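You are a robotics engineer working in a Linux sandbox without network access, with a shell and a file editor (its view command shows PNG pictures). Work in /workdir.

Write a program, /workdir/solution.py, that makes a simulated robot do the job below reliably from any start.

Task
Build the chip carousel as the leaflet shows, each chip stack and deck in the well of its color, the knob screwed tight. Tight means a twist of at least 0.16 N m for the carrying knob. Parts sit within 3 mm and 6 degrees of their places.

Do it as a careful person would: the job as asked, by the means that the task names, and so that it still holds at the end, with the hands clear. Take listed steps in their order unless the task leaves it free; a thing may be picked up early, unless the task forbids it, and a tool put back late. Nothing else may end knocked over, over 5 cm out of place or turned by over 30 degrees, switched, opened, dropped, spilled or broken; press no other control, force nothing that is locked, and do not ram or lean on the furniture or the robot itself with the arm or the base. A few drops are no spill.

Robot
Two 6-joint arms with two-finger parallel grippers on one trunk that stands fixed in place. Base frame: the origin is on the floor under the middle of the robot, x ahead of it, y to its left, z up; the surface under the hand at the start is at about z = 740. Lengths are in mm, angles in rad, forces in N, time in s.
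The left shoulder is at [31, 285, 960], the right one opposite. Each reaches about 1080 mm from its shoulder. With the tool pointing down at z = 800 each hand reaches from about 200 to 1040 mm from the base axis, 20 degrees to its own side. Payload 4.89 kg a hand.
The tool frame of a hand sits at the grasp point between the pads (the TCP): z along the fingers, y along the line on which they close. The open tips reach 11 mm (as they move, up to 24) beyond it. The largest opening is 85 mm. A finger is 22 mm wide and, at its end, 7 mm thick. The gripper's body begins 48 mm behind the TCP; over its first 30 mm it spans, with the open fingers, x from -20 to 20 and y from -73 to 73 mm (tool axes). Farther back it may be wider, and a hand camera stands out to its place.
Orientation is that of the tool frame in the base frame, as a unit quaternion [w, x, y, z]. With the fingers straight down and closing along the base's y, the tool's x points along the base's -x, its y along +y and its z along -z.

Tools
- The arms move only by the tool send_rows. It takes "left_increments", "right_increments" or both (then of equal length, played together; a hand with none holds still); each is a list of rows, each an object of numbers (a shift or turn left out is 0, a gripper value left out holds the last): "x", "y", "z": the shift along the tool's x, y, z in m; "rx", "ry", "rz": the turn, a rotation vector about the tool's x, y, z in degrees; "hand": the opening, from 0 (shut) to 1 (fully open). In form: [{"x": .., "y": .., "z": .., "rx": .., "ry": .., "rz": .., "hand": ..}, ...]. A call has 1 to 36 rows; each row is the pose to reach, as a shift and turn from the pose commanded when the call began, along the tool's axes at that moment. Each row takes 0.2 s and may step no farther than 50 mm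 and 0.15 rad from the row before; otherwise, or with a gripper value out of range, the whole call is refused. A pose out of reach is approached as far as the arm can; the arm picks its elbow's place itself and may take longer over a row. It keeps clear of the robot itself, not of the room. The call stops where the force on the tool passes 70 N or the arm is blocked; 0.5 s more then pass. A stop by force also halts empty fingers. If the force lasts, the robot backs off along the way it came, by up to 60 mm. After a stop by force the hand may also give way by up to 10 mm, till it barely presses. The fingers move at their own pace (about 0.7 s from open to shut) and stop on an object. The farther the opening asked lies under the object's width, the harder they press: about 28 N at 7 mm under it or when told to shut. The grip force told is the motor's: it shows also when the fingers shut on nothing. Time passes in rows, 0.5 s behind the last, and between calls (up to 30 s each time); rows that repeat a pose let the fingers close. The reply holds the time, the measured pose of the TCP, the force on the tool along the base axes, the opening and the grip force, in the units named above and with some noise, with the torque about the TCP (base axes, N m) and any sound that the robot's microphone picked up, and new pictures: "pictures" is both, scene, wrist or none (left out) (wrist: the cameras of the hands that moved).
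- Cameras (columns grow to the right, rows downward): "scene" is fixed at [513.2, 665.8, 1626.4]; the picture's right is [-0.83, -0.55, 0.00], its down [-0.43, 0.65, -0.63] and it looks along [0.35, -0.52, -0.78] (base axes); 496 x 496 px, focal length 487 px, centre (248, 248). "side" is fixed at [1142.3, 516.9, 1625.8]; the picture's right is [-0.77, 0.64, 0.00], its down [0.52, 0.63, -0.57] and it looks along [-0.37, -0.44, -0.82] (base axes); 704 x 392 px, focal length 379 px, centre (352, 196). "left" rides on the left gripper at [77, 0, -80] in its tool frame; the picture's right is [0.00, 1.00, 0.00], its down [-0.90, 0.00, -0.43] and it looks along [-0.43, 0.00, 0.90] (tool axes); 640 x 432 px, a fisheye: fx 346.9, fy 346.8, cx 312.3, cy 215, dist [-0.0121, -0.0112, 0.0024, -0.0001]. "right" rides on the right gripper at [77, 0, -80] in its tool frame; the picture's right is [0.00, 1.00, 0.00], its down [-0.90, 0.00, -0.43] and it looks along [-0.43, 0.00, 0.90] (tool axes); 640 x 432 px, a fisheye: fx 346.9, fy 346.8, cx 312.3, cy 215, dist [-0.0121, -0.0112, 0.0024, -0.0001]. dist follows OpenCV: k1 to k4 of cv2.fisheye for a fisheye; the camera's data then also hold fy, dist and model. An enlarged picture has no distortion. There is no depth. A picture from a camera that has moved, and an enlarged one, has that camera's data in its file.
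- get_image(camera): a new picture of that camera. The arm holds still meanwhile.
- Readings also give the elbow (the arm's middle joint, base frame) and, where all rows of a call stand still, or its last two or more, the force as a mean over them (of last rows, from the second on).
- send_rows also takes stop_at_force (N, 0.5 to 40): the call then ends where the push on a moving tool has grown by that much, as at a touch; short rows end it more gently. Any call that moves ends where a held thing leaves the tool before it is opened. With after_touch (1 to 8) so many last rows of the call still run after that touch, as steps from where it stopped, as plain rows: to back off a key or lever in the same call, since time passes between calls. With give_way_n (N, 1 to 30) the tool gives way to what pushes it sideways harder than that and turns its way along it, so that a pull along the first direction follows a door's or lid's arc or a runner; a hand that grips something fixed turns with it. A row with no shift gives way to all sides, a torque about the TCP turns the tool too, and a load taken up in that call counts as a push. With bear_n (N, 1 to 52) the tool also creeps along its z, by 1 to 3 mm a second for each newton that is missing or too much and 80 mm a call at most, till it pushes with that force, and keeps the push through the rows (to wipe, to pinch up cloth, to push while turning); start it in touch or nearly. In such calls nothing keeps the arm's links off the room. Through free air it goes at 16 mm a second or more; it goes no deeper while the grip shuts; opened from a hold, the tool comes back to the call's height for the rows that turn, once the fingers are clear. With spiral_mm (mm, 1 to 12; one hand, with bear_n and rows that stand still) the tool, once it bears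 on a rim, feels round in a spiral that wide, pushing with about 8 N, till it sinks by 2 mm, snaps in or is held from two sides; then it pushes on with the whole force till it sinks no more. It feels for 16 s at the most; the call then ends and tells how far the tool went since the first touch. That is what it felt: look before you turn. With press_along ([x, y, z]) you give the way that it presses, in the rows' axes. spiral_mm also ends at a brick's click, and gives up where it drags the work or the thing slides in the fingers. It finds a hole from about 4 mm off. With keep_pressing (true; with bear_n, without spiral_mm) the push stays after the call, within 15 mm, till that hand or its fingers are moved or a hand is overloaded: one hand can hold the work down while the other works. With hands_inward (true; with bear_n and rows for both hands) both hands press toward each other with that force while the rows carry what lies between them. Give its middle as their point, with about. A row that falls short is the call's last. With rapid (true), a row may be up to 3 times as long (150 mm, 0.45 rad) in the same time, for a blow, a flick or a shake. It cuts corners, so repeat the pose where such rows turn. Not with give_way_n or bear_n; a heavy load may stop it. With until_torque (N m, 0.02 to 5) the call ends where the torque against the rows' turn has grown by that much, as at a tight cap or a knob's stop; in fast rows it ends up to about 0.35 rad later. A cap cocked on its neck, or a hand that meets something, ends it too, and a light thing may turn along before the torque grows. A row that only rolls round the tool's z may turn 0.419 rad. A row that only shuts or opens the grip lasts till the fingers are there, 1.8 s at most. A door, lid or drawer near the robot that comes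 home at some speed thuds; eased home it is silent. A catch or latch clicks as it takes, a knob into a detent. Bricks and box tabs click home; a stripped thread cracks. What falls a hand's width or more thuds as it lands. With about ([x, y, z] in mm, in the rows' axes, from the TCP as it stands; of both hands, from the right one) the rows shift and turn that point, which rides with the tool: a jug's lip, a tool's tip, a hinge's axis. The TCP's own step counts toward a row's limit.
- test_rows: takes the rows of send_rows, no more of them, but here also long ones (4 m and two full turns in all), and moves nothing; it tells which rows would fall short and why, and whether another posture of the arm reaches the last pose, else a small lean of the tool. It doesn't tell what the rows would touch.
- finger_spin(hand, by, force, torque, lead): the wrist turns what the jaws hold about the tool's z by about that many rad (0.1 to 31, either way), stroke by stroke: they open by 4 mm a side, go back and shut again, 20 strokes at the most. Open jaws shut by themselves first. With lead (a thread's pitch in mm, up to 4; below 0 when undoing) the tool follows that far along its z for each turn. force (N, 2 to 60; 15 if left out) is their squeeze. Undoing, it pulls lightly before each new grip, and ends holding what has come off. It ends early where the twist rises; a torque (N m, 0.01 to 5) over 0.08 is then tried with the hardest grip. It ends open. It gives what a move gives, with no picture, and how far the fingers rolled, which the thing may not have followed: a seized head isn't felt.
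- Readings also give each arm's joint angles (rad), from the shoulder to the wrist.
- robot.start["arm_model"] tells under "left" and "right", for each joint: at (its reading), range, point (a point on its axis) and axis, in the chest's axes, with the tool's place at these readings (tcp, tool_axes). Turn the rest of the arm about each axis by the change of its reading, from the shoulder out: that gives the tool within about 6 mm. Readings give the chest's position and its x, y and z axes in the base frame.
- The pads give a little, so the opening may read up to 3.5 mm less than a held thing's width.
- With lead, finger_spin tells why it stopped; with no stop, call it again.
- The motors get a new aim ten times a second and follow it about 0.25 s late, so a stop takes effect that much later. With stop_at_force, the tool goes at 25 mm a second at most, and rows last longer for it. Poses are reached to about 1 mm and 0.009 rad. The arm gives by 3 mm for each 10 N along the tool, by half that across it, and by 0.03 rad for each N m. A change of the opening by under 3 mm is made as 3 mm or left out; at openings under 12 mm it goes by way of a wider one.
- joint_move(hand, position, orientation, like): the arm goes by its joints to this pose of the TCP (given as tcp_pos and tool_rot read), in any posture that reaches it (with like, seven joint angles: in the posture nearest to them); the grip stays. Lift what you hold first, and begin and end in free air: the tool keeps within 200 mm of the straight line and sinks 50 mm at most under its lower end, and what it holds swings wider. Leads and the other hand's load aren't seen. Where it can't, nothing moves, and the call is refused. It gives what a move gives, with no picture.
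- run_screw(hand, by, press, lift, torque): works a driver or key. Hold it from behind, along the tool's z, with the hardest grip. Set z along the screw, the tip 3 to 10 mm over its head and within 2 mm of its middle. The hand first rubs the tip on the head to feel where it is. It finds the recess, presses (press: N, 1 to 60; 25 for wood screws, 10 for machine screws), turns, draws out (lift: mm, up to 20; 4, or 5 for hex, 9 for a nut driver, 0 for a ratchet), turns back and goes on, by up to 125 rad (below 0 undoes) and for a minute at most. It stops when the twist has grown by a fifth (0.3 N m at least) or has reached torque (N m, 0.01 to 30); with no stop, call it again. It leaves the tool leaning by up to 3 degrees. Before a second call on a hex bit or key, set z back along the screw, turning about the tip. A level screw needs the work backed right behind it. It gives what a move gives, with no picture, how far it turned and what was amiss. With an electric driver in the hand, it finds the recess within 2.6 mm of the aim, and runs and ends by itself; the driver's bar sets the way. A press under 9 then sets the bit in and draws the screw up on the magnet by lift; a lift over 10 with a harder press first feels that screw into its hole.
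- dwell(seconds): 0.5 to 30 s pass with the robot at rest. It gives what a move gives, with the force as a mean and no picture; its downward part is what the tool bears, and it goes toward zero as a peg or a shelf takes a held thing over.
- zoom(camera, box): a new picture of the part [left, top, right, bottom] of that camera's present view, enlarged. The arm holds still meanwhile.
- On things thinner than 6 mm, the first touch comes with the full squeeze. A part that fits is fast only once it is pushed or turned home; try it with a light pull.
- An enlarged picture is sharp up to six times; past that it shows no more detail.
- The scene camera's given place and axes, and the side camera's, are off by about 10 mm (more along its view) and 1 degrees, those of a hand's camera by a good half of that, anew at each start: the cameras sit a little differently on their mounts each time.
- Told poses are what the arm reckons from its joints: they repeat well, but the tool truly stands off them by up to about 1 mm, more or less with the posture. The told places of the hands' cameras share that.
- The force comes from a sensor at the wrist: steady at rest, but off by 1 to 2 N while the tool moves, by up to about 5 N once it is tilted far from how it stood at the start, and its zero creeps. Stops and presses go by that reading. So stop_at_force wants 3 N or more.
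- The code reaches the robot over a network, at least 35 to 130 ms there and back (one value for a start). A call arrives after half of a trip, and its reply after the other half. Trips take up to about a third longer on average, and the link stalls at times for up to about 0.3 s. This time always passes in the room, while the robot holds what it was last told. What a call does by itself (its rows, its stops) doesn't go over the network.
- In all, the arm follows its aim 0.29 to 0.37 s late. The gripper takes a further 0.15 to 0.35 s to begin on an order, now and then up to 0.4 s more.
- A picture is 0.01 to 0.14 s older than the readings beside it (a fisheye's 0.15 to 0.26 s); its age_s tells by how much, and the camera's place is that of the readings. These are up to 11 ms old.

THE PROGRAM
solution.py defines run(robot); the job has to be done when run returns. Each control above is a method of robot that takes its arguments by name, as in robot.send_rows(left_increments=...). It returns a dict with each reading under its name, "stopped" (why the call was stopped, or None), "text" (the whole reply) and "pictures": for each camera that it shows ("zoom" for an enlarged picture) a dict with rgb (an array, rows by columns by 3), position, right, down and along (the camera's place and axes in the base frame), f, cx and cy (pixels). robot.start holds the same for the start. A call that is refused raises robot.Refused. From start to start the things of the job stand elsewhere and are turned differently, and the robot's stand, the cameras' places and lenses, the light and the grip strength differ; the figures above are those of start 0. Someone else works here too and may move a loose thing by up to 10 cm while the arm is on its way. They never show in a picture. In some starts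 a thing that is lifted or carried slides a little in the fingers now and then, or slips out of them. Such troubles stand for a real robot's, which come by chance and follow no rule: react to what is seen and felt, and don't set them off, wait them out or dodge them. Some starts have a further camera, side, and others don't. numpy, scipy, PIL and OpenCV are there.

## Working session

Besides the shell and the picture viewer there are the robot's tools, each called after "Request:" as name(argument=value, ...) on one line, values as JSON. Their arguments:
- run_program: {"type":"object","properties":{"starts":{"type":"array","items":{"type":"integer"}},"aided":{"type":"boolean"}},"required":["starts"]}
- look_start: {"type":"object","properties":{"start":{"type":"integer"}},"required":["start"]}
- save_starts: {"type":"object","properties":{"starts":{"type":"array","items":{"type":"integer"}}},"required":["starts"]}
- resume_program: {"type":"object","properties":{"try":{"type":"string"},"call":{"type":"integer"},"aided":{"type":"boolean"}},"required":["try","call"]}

Start 0 reads:
time: 0.0
left_tcp_pos: [573.7, 173.3, 1040.5]
left_tool_rot: [0.0, 0.0, 1.0, -0.001]
left_wrist_force: [-0.1, 0.0, 0.0]
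left_wrist_torque: [0.0, -0.02, 0.0]
left_gripper_width: 85.1
left_grasp_force: 0.2
left_joint angles: [0.209, 0.175, 0.0, 1.644, 1.819, 1.569, 0.209]
left_elbow: [131.0, 398.0, 1379.0]
right_tcp_pos: [633.2, -222.2, 1055.2]
right_tool_rot: [0.0, 0.0, 1.0, 0.0]
right_wrist_force: [-0.2, 0.0, 0.0]
right_wrist_torque: [0.01, -0.03, 0.0]
right_gripper_width: 85.1
right_grasp_force: 0.1
right_joint angles: [0.11, 0.253, 0.0, 1.508, 1.763, 1.571, 0.108]
right_elbow: [165.1, -401.1, 1372.0]
chest position: [-0.1, 0.0, 960.0]
chest axes: [[1.0, 0.0, 0.0], [0.0, 1.0, 0.0], [0.0, 0.0, 1.0]]
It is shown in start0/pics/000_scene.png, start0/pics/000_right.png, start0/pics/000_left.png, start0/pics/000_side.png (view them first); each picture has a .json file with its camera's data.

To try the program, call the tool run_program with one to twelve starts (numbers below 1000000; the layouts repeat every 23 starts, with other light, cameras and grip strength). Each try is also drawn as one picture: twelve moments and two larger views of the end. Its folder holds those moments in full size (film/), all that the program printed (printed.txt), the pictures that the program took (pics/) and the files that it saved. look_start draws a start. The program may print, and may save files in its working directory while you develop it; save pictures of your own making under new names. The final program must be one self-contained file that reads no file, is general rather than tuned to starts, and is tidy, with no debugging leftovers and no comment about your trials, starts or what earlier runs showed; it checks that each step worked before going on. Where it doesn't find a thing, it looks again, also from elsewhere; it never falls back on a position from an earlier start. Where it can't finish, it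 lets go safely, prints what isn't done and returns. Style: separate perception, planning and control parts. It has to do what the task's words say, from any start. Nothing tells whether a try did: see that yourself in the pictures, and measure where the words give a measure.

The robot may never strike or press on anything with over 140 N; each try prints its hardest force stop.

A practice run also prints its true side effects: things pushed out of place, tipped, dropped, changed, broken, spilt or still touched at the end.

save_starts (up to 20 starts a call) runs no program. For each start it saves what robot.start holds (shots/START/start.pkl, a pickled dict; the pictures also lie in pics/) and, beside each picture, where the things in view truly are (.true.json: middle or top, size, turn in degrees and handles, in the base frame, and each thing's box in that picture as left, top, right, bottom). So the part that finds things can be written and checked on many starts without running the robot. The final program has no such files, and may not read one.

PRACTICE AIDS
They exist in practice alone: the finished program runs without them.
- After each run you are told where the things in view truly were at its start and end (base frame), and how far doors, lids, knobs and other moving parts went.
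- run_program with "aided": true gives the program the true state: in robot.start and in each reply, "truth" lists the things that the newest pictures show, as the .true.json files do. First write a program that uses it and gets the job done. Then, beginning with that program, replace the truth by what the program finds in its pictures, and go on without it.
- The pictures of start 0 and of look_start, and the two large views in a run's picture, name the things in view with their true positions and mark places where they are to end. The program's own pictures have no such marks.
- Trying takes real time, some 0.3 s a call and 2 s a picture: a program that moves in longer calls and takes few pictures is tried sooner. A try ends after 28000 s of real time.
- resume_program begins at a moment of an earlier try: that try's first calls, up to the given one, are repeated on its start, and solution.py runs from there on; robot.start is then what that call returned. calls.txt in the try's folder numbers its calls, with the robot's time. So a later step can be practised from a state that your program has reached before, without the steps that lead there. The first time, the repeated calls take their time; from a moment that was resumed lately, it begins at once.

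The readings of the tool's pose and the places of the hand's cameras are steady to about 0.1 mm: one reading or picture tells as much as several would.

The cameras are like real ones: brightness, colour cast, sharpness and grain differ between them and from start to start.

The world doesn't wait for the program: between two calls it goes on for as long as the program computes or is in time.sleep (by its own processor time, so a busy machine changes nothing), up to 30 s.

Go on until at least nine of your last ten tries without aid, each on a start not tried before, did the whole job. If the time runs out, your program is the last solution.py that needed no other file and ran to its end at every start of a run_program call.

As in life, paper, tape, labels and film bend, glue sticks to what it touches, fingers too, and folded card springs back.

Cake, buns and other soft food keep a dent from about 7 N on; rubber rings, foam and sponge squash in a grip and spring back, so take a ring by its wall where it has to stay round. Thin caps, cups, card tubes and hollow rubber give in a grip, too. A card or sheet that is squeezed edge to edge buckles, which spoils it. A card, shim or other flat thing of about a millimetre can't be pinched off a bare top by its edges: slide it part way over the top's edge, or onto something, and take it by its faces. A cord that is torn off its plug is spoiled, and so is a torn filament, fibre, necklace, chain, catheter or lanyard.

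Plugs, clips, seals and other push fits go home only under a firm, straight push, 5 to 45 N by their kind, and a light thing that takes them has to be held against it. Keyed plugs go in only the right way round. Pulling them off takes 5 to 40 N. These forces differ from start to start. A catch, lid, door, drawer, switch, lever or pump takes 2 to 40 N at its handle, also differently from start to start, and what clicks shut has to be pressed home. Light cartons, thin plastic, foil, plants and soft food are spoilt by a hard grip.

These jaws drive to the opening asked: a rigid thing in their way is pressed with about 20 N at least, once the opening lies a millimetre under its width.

```bash
cd /workdir; ls -laR . | head -60; for f in start0/pics/*.json; do echo $f; cat $f; echo; done; nproc; free -g; python3 -V
```

```text
.:
total 16
drwxr-xr-x  4 agent agent 4096 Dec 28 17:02 .
drwxr-xr-x 22 root  root  4096 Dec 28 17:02 ..
drwxr-xr-x  2 agent agent 4096 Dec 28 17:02 pics
drwxr-xr-x  3 agent agent 4096 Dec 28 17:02 start0

./pics:
total 8
drwxr-xr-x 2 agent agent 4096 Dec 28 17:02 .
drwxr-xr-x 4 agent agent 4096 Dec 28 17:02 ..

./start0:
total 12
drwxr-xr-x 3 agent agent 4096 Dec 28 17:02 .
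drwxr-xr-x 4 agent agent 4096 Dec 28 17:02 ..
drwxr-xr-x 2 agent agent 4096 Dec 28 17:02 pics

./start0/pics:
total 1632
drwxr-xr-x 2 agent agent   4096 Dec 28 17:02 .
drwxr-xr-x 3 agent agent   4096 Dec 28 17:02 ..
-rw-r--r-- 1 agent agent    273 Jan  1  1970 000_left.json
-rw-r--r-- 1 agent agent 424556 Jan  1  1970 000_left.png
-rw-r--r-- 1 agent agent    274 Jan  1  1970 000_right.json
-rw-r--r-- 1 agent agent 376992 Jan  1  1970 000_right.png
-rw-r--r-- 1 agent agent    192 Jan  1  1970 000_scene.json
-rw-r--r-- 1 agent agent 369910 Jan  1  1970 000_scene.png
-rw-r--r-- 1 agent agent    196 Jan  1  1970 000_side.json
-rw-r--r-- 1 agent agent 466328 Jan  1  1970 000_side.png
start0/pics/000_left.json
{"position": [497.0, 173.5, 1119.0], "right": [0.0013, 1.0, -0.0018], "down": [0.9032, -0.0004, 0.4294], "along": [0.4294, -0.0022, -0.9032], "f": 346.9, "cx": 312.3, "cy": 215.0, "fy": 346.8, "dist": [-0.0121, -0.0112, 0.0024, -0.0001], "model": "fisheye", "age_s": 0.177}
start0/pics/000_right.json
{"position": [557.1, -222.1, 1135.5], "right": [0.0009, 1.0, -0.0008], "down": [0.9025, -0.0005, 0.4307], "along": [0.4307, -0.0011, -0.9025], "f": 346.9, "cx": 312.3, "cy": 215.0, "fy": 346.8, "dist": [-0.0121, -0.0112, 0.0024, -0.0001], "model": "fisheye", "age_s": 0.218}
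start0/pics/000_scene.json
{"position": [513.2, 665.8, 1626.4], "right": [-0.833, -0.5532, 0.0], "down": [-0.431, 0.649, -0.627], "along": [0.3469, -0.5223, -0.779], "f": 486.9, "cx": 248.0, "cy": 248.0, "age_s": 0.018}
start0/pics/000_side.json
{"position": [1142.3, 516.9, 1625.8], "right": [-0.7704, 0.6376, 0.0], "down": [0.5226, 0.6314, -0.5729], "along": [-0.3653, -0.4414, -0.8196], "f": 379.4, "cx": 352.0, "cy": 196.0, "age_s": 0.02}
2
               total        used        free      shared  buff/cache   available
Mem:               3           0           3           0           0           3
Swap:              0           0           0
Python 3.13.15
```

View /workdir/start0/pics/000_scene.png

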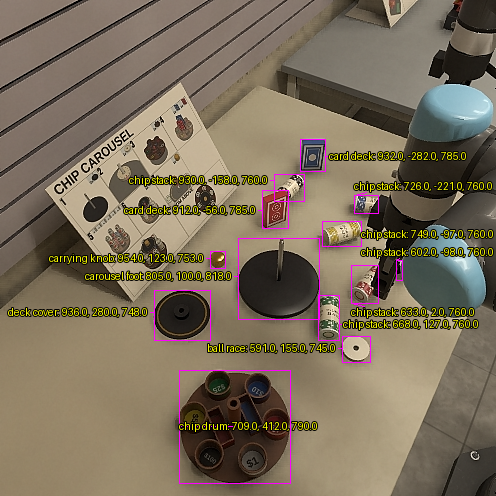

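View /workdir/start0/pics/000_right.png

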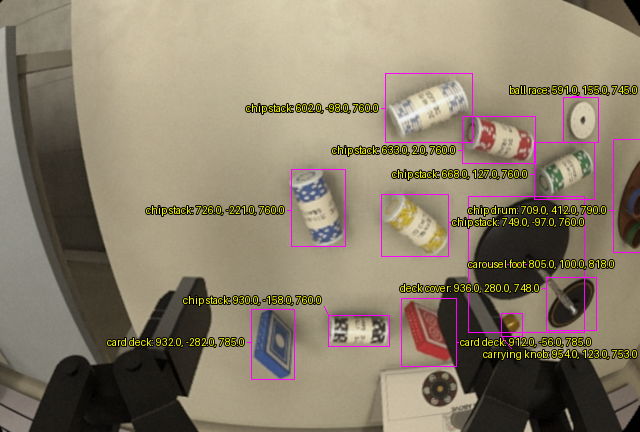

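View /workdir/start0/pics/000_left.png

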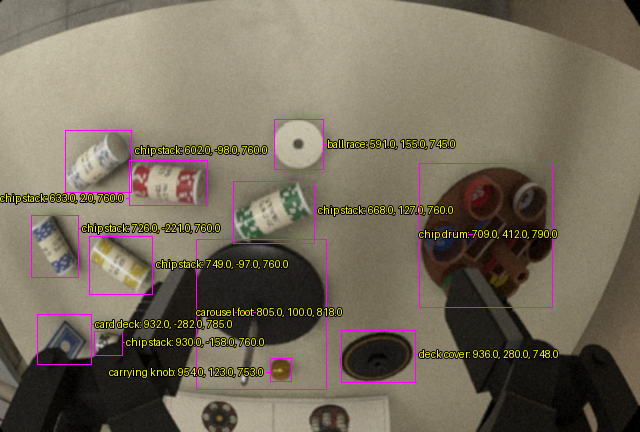

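View /workdir/start0/pics/000_side.png

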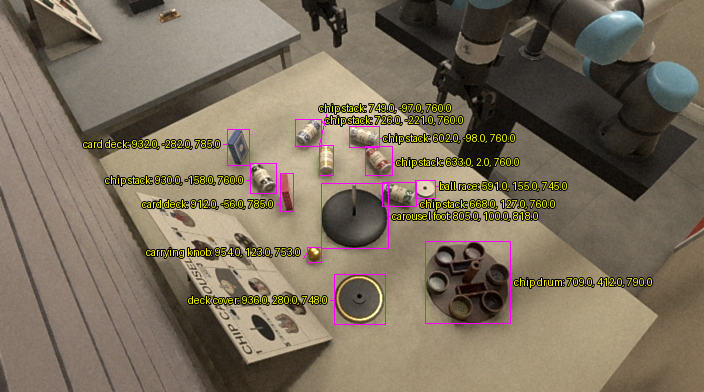

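Request:
save_starts(starts=[0,1,2,3,4,5,6,7,8,9,10,11,12,13,14,15,16,17,18,19])

```text
shots/0: start.pkl, pics/000_scene.true.json, pics/000_right.true.json, pics/000_left.true.json, pics/000_side.true.json
shots/1: start.pkl, pics/000_scene.true.json, pics/000_right.true.json, pics/000_left.true.json, pics/000_side.true.json
shots/2: start.pkl, pics/000_scene.true.json, pics/000_right.true.json, pics/000_left.true.json, pics/000_side.true.json
shots/3: start.pkl, pics/000_scene.true.json, pics/000_right.true.json, pics/000_left.true.json, pics/000_side.true.json
shots/4: start.pkl, pics/000_scene.true.json, pics/000_right.true.json, pics/000_left.true.json, pics/000_side.true.json
shots/5: start.pkl, pics/000_scene.true.json, pics/000_right.true.json, pics/000_left.true.json, pics/000_side.true.json
shots/6: start.pkl, pics/000_scene.true.json, pics/000_right.true.json, pics/000_left.true.json, pics/000_side.true.json
shots/7: start.pkl, pics/000_scene.true.json, pics/000_right.true.json, pics/000_left.true.json, pics/000_side.true.json
shots/8: start.pkl, pics/000_scene.true.json, pics/000_right.true.json, pics/000_left.true.json, pics/000_side.true.json
shots/9: start.pkl, pics/000_scene.true.json, pics/000_right.true.json, pics/000_left.true.json, pics/000_side.true.json
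shots/10: start.pkl, pics/000_scene.true.json, pics/000_right.true.json, pics/000_left.true.json, pics/000_side.true.json
shots/11: start.pkl, pics/000_scene.true.json, pics/000_right.true.json, pics/000_left.true.json, pics/000_side.true.json
shots/12: start.pkl, pics/000_scene.true.json, pics/000_right.true.json, pics/000_left.true.json, pics/000_side.true.json
shots/13: start.pkl, pics/000_scene.true.json, pics/000_right.true.json, pics/000_left.true.json, pics/000_side.true.json
shots/14: start.pkl, pics/000_scene.true.json, pics/000_right.true.json, pics/000_left.true.json, pics/000_side.true.json
shots/15: start.pkl, pics/000_scene.true.json, pics/000_right.true.json, pics/000_left.true.json, pics/000_side.true.json
shots/16: start.pkl, pics/000_scene.true.json, pics/000_right.true.json, pics/000_left.true.json, pics/000_side.true.json
shots/17: start.pkl, pics/000_scene.true.json, pics/000_right.true.json, pics/000_left.true.json, pics/000_side.true.json
shots/18: start.pkl, pics/000_scene.true.json, pics/000_right.true.json, pics/000_left.true.json, pics/000_side.true.json
shots/19: start.pkl, pics/000_scene.true.json, pics/000_right.true.json, pics/000_left.true.json, pics/000_side.true.json
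```

```bash
cd /workdir; ls -R shots/0; cat shots/0/pics/000_scene.true.json; echo; python3 -c "
import pickle, pprint
d=pickle.load(open('shots/0/start.pkl','rb'))
for k,v in d.items():
    if k=='pictures':
        for c,p in v.items(): print(c,{a:(b.shape if a=='rgb' else b) for a,b in p.items()})
    else: print(k, ':'); pprint.pprint(v, width=200)
"; pip list 2>/dev/null
```

```text
shots/0:
pics
start.pkl

shots/0/pics:
000_left.json
000_left.png
000_left.true.json
000_right.json
000_right.png
000_right.true.json
000_scene.json
000_scene.png
000_scene.true.json
000_side.json
000_side.png
000_side.true.json
{"time_s": 0.0, "things": [{"name": "carousel foot", "centre": [805.0, 100.0, 818.0], "size": [180.0, 180.0, 156.0], "yaw": -90.0, "tilt": 0, "foot_top_z": [740.0, 896.0], "box": [238, 238, 319, 319]}, {"name": "ball race", "centre": [591.0, 155.0, 745.0], "size": [52.0, 52.0, 10.0], "yaw": 1.0, "tilt": 0, "foot_top_z": [740.0, 750.0], "box": [342, 336, 370, 362]}, {"name": "chip stack", "centre": [602.0, -98.0, 760.0], "size": [39.0, 39.0, 83.0], "yaw": 26.0, "tilt": 90, "foot_top_z": [740.0, 779.0], "box": [396, 260, 402, 280]}, {"name": "chip stack", "centre": [633.0, 2.0, 760.0], "size": [39.0, 39.0, 83.0], "yaw": 173.0, "tilt": 90, "foot_top_z": [740.0, 779.0], "box": [351, 265, 378, 303]}, {"name": "chip stack", "centre": [726.0, -221.0, 760.0], "size": [39.0, 39.0, 83.0], "yaw": -70.0, "tilt": 90, "foot_top_z": [740.0, 779.0], "box": [354, 195, 378, 213]}, {"name": "chip stack", "centre": [668.0, 127.0, 760.0], "size": [39.0, 39.0, 83.0], "yaw": -154.0, "tilt": 90, "foot_top_z": [740.0, 779.0], "box": [318, 295, 339, 340]}, {"name": "chip stack", "centre": [749.0, -97.0, 760.0], "size": [39.0, 39.0, 83.0], "yaw": 146.0, "tilt": 90, "foot_top_z": [740.0,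 779.0], "box": [322, 221, 361, 246]}, {"name": "chip stack", "centre": [930.0, -158.0, 760.0], "size": [39.0, 39.0, 83.0], "yaw": -159.0, "tilt": 90, "foot_top_z": [740.0, 779.0], "box": [274, 174, 304, 201]}, {"name": "card deck", "centre": [912.0, -56.0, 785.0], "size": [59.0, 19.0, 91.0], "yaw": 61.0, "tilt": 0, "foot_top_z": [740.0, 831.0], "box": [262, 190, 288, 228]}, {"name": "card deck", "centre": [932.0, -282.0, 785.0], "size": [59.0, 19.0, 91.0], "yaw": -145.0, "tilt": 0, "foot_top_z": [740.0, 831.0], "box": [300, 139, 325, 171]}, {"name": "chip drum", "centre": [709.0, 412.0, 790.0], "size": [195.0, 194.0, 100.0], "yaw": 149.0, "tilt": 0, "foot_top_z": [740.0, 840.0], "box": [179, 370, 290, 483]}, {"name": "deck cover", "centre": [936.0, 280.0, 748.0], "size": [116.0, 116.0, 16.0], "yaw": -77.0, "tilt": 0, "foot_top_z": [740.0, 756.0], "box": [154, 290, 210, 340]}, {"name": "carrying knob", "centre": [954.0, 123.0, 753.0], "size": [32.0, 32.0, 26.0], "yaw": -128.0, "tilt": 0, "foot_top_z": [740.0, 766.0], "box": [210, 251, 225, 268]}]}
stopped :
None
text :
('time: 0.0\n'
 'left_tcp_pos: [573.7, 173.3, 1040.5]\n'
 'left_tool_rot: [0.0, 0.0, 1.0, -0.001]\n'
 'left_wrist_force: [-0.1, 0.0, 0.0]\n'
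 'left_wrist_torque: [0.0, -0.02, 0.0]\n'
 'left_gripper_width: 85.1\n'
 'left_grasp_force: 0.2\n'
 'left_joint angles: [0.209, 0.175, 0.0, 1.644, 1.819, 1.569, 0.209]\n'
 'left_elbow: [131.0, 398.0, 1379.0]\n'
 'right_tcp_pos: [633.2, -222.2, 1055.2]\n'
 'right_tool_rot: [0.0, 0.0, 1.0, 0.0]\n'
 'right_wrist_force: [-0.2, 0.0, 0.0]\n'
 'right_wrist_torque: [0.01, -0.03, 0.0]\n'
 'right_gripper_width: 85.1\n'
 'right_grasp_force: 0.1\n'
 'right_joint angles: [0.11, 0.253, 0.0, 1.508, 1.763, 1.571, 0.108]\n'
 'right_elbow: [165.1, -401.1, 1372.0]\n'
 'chest position: [-0.1, 0.0, 960.0]\n'
 'chest axes: [[1.0, 0.0, 0.0], [0.0, 1.0, 0.0], [0.0, 0.0, 1.0]]')
time :
0.0
left_tcp_pos :
[573.7, 173.3, 1040.5]
left_tool_rot :
[0.0, 0.0, 1.0, -0.001]
left_wrist_force :
[-0.1, 0.0, 0.0]
left_wrist_torque :
[0.0, -0.02, 0.0]
left_gripper_width :
85.1
left_grasp_force :
0.2
left_joint angles :
[0.209, 0.175, 0.0, 1.644, 1.819, 1.569, 0.209]
left_elbow :
[131.0, 398.0, 1379.0]
right_tcp_pos :
[633.2, -222.2, 1055.2]
right_tool_rot :
[0.0, 0.0, 1.0, 0.0]
right_wrist_force :
[-0.2, 0.0, 0.0]
right_wrist_torque :
[0.01, -0.03, 0.0]
right_gripper_width :
85.1
right_grasp_force :
0.1
right_joint angles :
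[0.11, 0.253, 0.0, 1.508, 1.763, 1.571, 0.108]
right_elbow :
[165.1, -401.1, 1372.0]
chest position :
[-0.1, 0.0, 960.0]
chest axes :
[[1.0, 0.0, 0.0], [0.0, 1.0, 0.0], [0.0, 0.0, 1.0]]
scene {'position': array([ 513.2,  665.8, 1626.4]), 'right': array([-0.833 , -0.5532,  0.    ]), 'down': array([-0.431,  0.649, -0.627]), 'along': array([ 0.3469, -0.5223, -0.779 ]), 'f': 486.9, 'cx': 248.0, 'cy': 248.0, 'age_s': 0.018, 'rgb': (496, 496, 3)}
right {'position': array([ 557.1, -222.1, 1135.5]), 'right': array([ 9.e-04,  1.e+00, -8.e-04]), 'down': array([ 9.025e-01, -5.000e-04,  4.307e-01]), 'along': array([ 0.4307, -0.0011, -0.9025]), 'f': 346.9, 'cx': 312.3, 'cy': 215.0, 'fy': 346.8, 'dist': array([-0.0121, -0.0112,  0.0024, -0.0001]), 'model': 'fisheye', 'age_s': 0.218, 'rgb': (432, 640, 3)}
left {'position': array([ 497. ,  173.5, 1119. ]), 'right': array([ 0.0013,  1.    , -0.0018]), 'down': array([ 9.032e-01, -4.000e-04,  4.294e-01]), 'along': array([ 0.4294, -0.0022, -0.9032]), 'f': 346.9, 'cx': 312.3, 'cy': 215.0, 'fy': 346.8, 'dist': array([-0.0121, -0.0112,  0.0024, -0.0001]), 'model': 'fisheye', 'age_s': 0.177, 'rgb': (432, 640, 3)}
side {'position': array([1142.3,  516.9, 1625.8]), 'right': array([-0.7704,  0.6376,  0.    ]), 'down': array([ 0.5226,  0.6314, -0.5729]), 'along': array([-0.3653, -0.4414, -0.8196]), 'f': 379.4, 'cx': 352.0, 'cy': 196.0, 'age_s': 0.02, 'rgb': (392, 704, 3)}
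arm_model :
{'left': {'at': [0.20979, 0.17436, 0.00017, 1.64427, 1.81846, 1.56957, 0.20979],
          'axis': [[0.0, 0.0, -1.0], [0.2082, 0.9781, 0.0], [0.0, 0.0, 0.0], [0.2082, 0.9781, 0.0], [-0.2082, -0.9781, 0.0], [0.9781, -0.2082, -0.0002], [0.0004, 0.0012, 1.0]],
          'point': [[60.0, 420.0, 0.0], [31.3, 285.0, 0.0], [31.3, 285.0, 0.0], [130.7, 397.8, 418.6], [502.4, 318.7, 322.4], [475.9, 194.5, 322.4], [573.7, 173.5, 222.4]],
          'range': [[-2.96706, 2.96706], [-1.65806, 1.95477], [0.0, 0.0], [0.03491, 2.86234], [-1.15192, 4.76475], [-2.96706, 2.96706], [-3.05433, 3.05433]],
          'slides': [False, False, False, False, False, False, False],
          'tcp': [573.6, 173.3, 80.4],
          'tool_axes': [[-1.0, 0.0, 0.0004], [0.0, 1.0, -0.0012], [-0.0004, -0.0012, -1.0]]},
 'right': {'at': [0.10978, 0.25255, 0.0, 1.50866, 1.76208, 1.57097, 0.10908],
           'axis': [[0.0, 0.0, 1.0], [-0.1095, 0.994, 0.0], [0.0, 0.0, 0.0], [-0.1095, 0.994, 0.0], [0.1095, -0.994, 0.0], [-0.994, -0.1095, -0.0007], [0.0007, -0.0002, -1.0]],
           'point': [[60.0, -420.0, 0.0], [44.9, -282.8, 0.0], [44.9, -282.8, 0.0], [164.8, -401.4, 411.5], [547.4, -359.3, 337.3], [533.5, -233.0, 337.3], [633.0, -222.1, 237.3]],
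           'range': [[-2.96706, 2.96706], [-1.65806, 1.95477], [0.0, 0.0], [0.03491, 2.86234], [-1.15192, 4.76475], [-2.96706, 2.96706], [-3.05433, 3.05433]],
           'slides': [False, False, False, False, False, False, False],
           'tcp': [633.1, -222.1, 95.3],
           'tool_axes': [[-1.0, -0.0007, -0.0007], [-0.0007, 1.0, -0.0002], [0.0007, -0.0002, -1.0]]}}
```

Request:
save_starts(starts=[20,21,22])

```text
shots/20: start.pkl, pics/000_scene.true.json, pics/000_right.true.json, pics/000_left.true.json, pics/000_side.true.json
shots/21: start.pkl, pics/000_scene.true.json, pics/000_right.true.json, pics/000_left.true.json, pics/000_side.true.json
shots/22: start.pkl, pics/000_scene.true.json, pics/000_right.true.json, pics/000_left.true.json, pics/000_side.true.json
```

```bash
cd /workdir; mkdir -p tmp; cat > tmp/mont.py <<'E'
import pickle, numpy as np, cv2, json
ims=[]
for s in range(23):
    d=pickle.load(open(f'shots/{s}/start.pkl','rb'))
    print(s, list(d['pictures']), d['left_tcp_pos'], d['right_tcp_pos'], d['chest position'], d['pictures']['scene']['position'], d['pictures']['scene']['rgb'].shape, d['pictures']['left']['f'])
    im=d['pictures']['scene']['rgb'][:,:,::-1].copy()
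    im=cv2.resize(im,(496,496))
    cv2.putText(im,str(s),(5,30),0,1,(0,255,255),2)
    ims.append(im)
ims.append(ims[0]*0)
for k in range(2):
    cv2.imwrite(f'tmp/m{k}.png',np.vstack([np.hstack(ims[k*12+r*4:k*12+r*4+4]) for r in range(3)]))
E
python3 tmp/mont.py; python3 -c "
import numpy, scipy, cv2, PIL; print(numpy.__version__, scipy.__version__, cv2.__version__, PIL.__version__)"; python3 -c "import matplotlib" ; python3 -c "import mujoco"; which gcc g++
```

```text
0 ['scene', 'right', 'left', 'side'] [573.7, 173.3, 1040.5] [633.2, -222.2, 1055.2] [-0.1, 0.0, 960.0] [ 513.2  665.8 1626.4] (496, 496, 3) 346.9
1 ['scene', 'right', 'left', 'side'] [569.2, 253.2, 1022.8] [572.9, -325.3, 986.9] [-0.3, 0.0, 960.0] [1037.2  565.8 1622.2] (496, 496, 3) 346.9
2 ['scene', 'right', 'left', 'side'] [596.5, 107.3, 989.7] [673.3, -387.1, 993.0] [0.2, -0.2, 959.9] [ 176.8 -349.8 1682.2] (496, 496, 3) 346.9
3 ['scene', 'right', 'left', 'side'] [665.7, 418.0, 1037.5] [555.3, -76.6, 1018.6] [-0.1, -0.1, 960.0] [ 889.5 -474.  1477.8] (496, 496, 3) 346.9
4 ['scene', 'right', 'left', 'side'] [496.2, 261.1, 1080.6] [546.1, -125.0, 1071.9] [0.1, -0.0, 960.1] [ 530.3  791.3 1521.5] (496, 496, 3) 346.9
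5 ['scene', 'right', 'left', 'side'] [602.6, 349.7, 1020.8] [542.5, -137.9, 1065.0] [-0.2, -0.0, 959.9] [  121.2 -1104.7  1816.4] (496, 496, 3) 346.9
6 ['scene', 'right', 'left', 'side'] [584.7, 292.3, 1013.8] [698.2, -304.1, 1020.1] [0.0, 0.1, 959.9] [ 281.7 -259.4 1647.2] (496, 496, 3) 346.9
7 ['scene', 'right', 'left', 'side'] [535.0, 165.5, 1085.9] [527.2, -350.4, 1036.2] [-0.0, -0.2, 960.0] [ 571.8 -626.3 1519.6] (496, 496, 3) 346.9
8 ['scene', 'right', 'left', 'side'] [703.8, 259.1, 994.3] [526.7, -192.0, 1013.9] [0.2, 0.0, 959.9] [ 384.4 -491.1 1949.8] (496, 496, 3) 346.9
9 ['scene', 'right', 'left', 'side'] [561.6, 306.0, 997.6] [608.6, -226.5, 1034.1] [0.0, 0.1, 960.1] [ 506.3 -658.6 1373.8] (496, 496, 3) 346.9
10 ['scene', 'right', 'left', 'side'] [564.0, 337.7, 1039.5] [638.8, -139.7, 1029.7] [-0.1, -0.1, 960.0] [1012.3 -447.5 1491.1] (496, 496, 3) 346.9
11 ['scene', 'right', 'left', 'side'] [614.8, 377.6, 999.9] [674.1, -211.4, 992.7] [-0.0, 0.2, 959.9] [1082.8 -593.2 1939.1] (496, 496, 3) 346.9
12 ['scene', 'right', 'left', 'side'] [666.6, 311.9, 983.9] [674.2, -391.9, 1055.2] [0.0, 0.1, 960.0] [ 882.2 -701.3 1476.4] (496, 496, 3) 346.9
13 ['scene', 'right', 'left', 'side'] [646.5, 101.2, 1004.2] [517.2, -349.6, 1071.3] [-0.1, -0.1, 959.9] [ 773.1 -679.4 2041.6] (496, 496, 3) 346.9
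14 ['scene', 'right', 'left', 'side'] [616.9, 286.9, 1002.0] [624.8, -231.5, 1023.4] [0.1, 0.1, 960.0] [ 882.5 -846.7 1675.4] (496, 496, 3) 346.9
15 ['scene', 'right', 'left', 'side'] [581.8, 240.1, 1036.6] [556.2, -290.5, 1073.8] [-0.2, -0.0, 959.9] [1054.  -280.5 1659.7] (496, 496, 3) 346.9
16 ['scene', 'right', 'left', 'side'] [580.3, 357.2, 1046.7] [641.8, -204.5, 1030.2] [-0.2, -0.1, 959.9] [ 293.1 -233.9 1667.5] (496, 496, 3) 346.9
17 ['scene', 'right', 'left', 'side'] [558.2, 267.4, 1002.2] [528.5, -186.0, 1045.8] [-0.1, -0.0, 960.1] [ 549.4  819.5 1668.2] (496, 496, 3) 346.9
18 ['scene', 'right', 'left', 'side'] [552.3, 327.4, 1057.5] [629.9, -200.4, 983.2] [-0.2, 0.1, 960.1] [1098.6 -486.5 1402. ] (496, 496, 3) 346.9
19 ['scene', 'right', 'left', 'side'] [537.0, 324.1, 1043.7] [549.9, -109.2, 1037.0] [-0.1, -0.1, 960.1] [ 327.   836.4 1467.7] (496, 496, 3) 346.9
20 ['scene', 'right', 'left', 'side'] [522.1, 315.9, 1016.3] [671.8, -191.4, 987.9] [-0.0, 0.0, 960.0] [ 961.1 -390.6 1605.3] (496, 496, 3) 346.9
21 ['scene', 'right', 'left', 'side'] [621.4, 253.7, 1058.0] [580.5, -239.5, 1070.1] [-0.1, 0.0, 960.0] [1052.9 -190.1 1662.2] (496, 496, 3) 346.9
22 ['scene', 'right', 'left', 'side'] [513.7, 225.0, 1025.0] [701.5, -344.2, 1031.6] [0.1, 0.1, 959.9] [ 286.4 -360.  1685.9] (496, 496, 3) 346.9
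2.3.5 1.16.1 4.12.0 12.3.0Traceback (most recent call last):
  File "<string>", line 1, in <module>
    import matplotlib
ModuleNotFoundError: No module named 'matplotlib'
which: no gcc in (/usr/local/sbin:/usr/local/bin:/usr/sbin:/usr/bin:/sbin:/bin)
which: no g++ in (/usr/local/sbin:/usr/local/bin:/usr/sbin:/usr/bin:/sbin:/bin)
```

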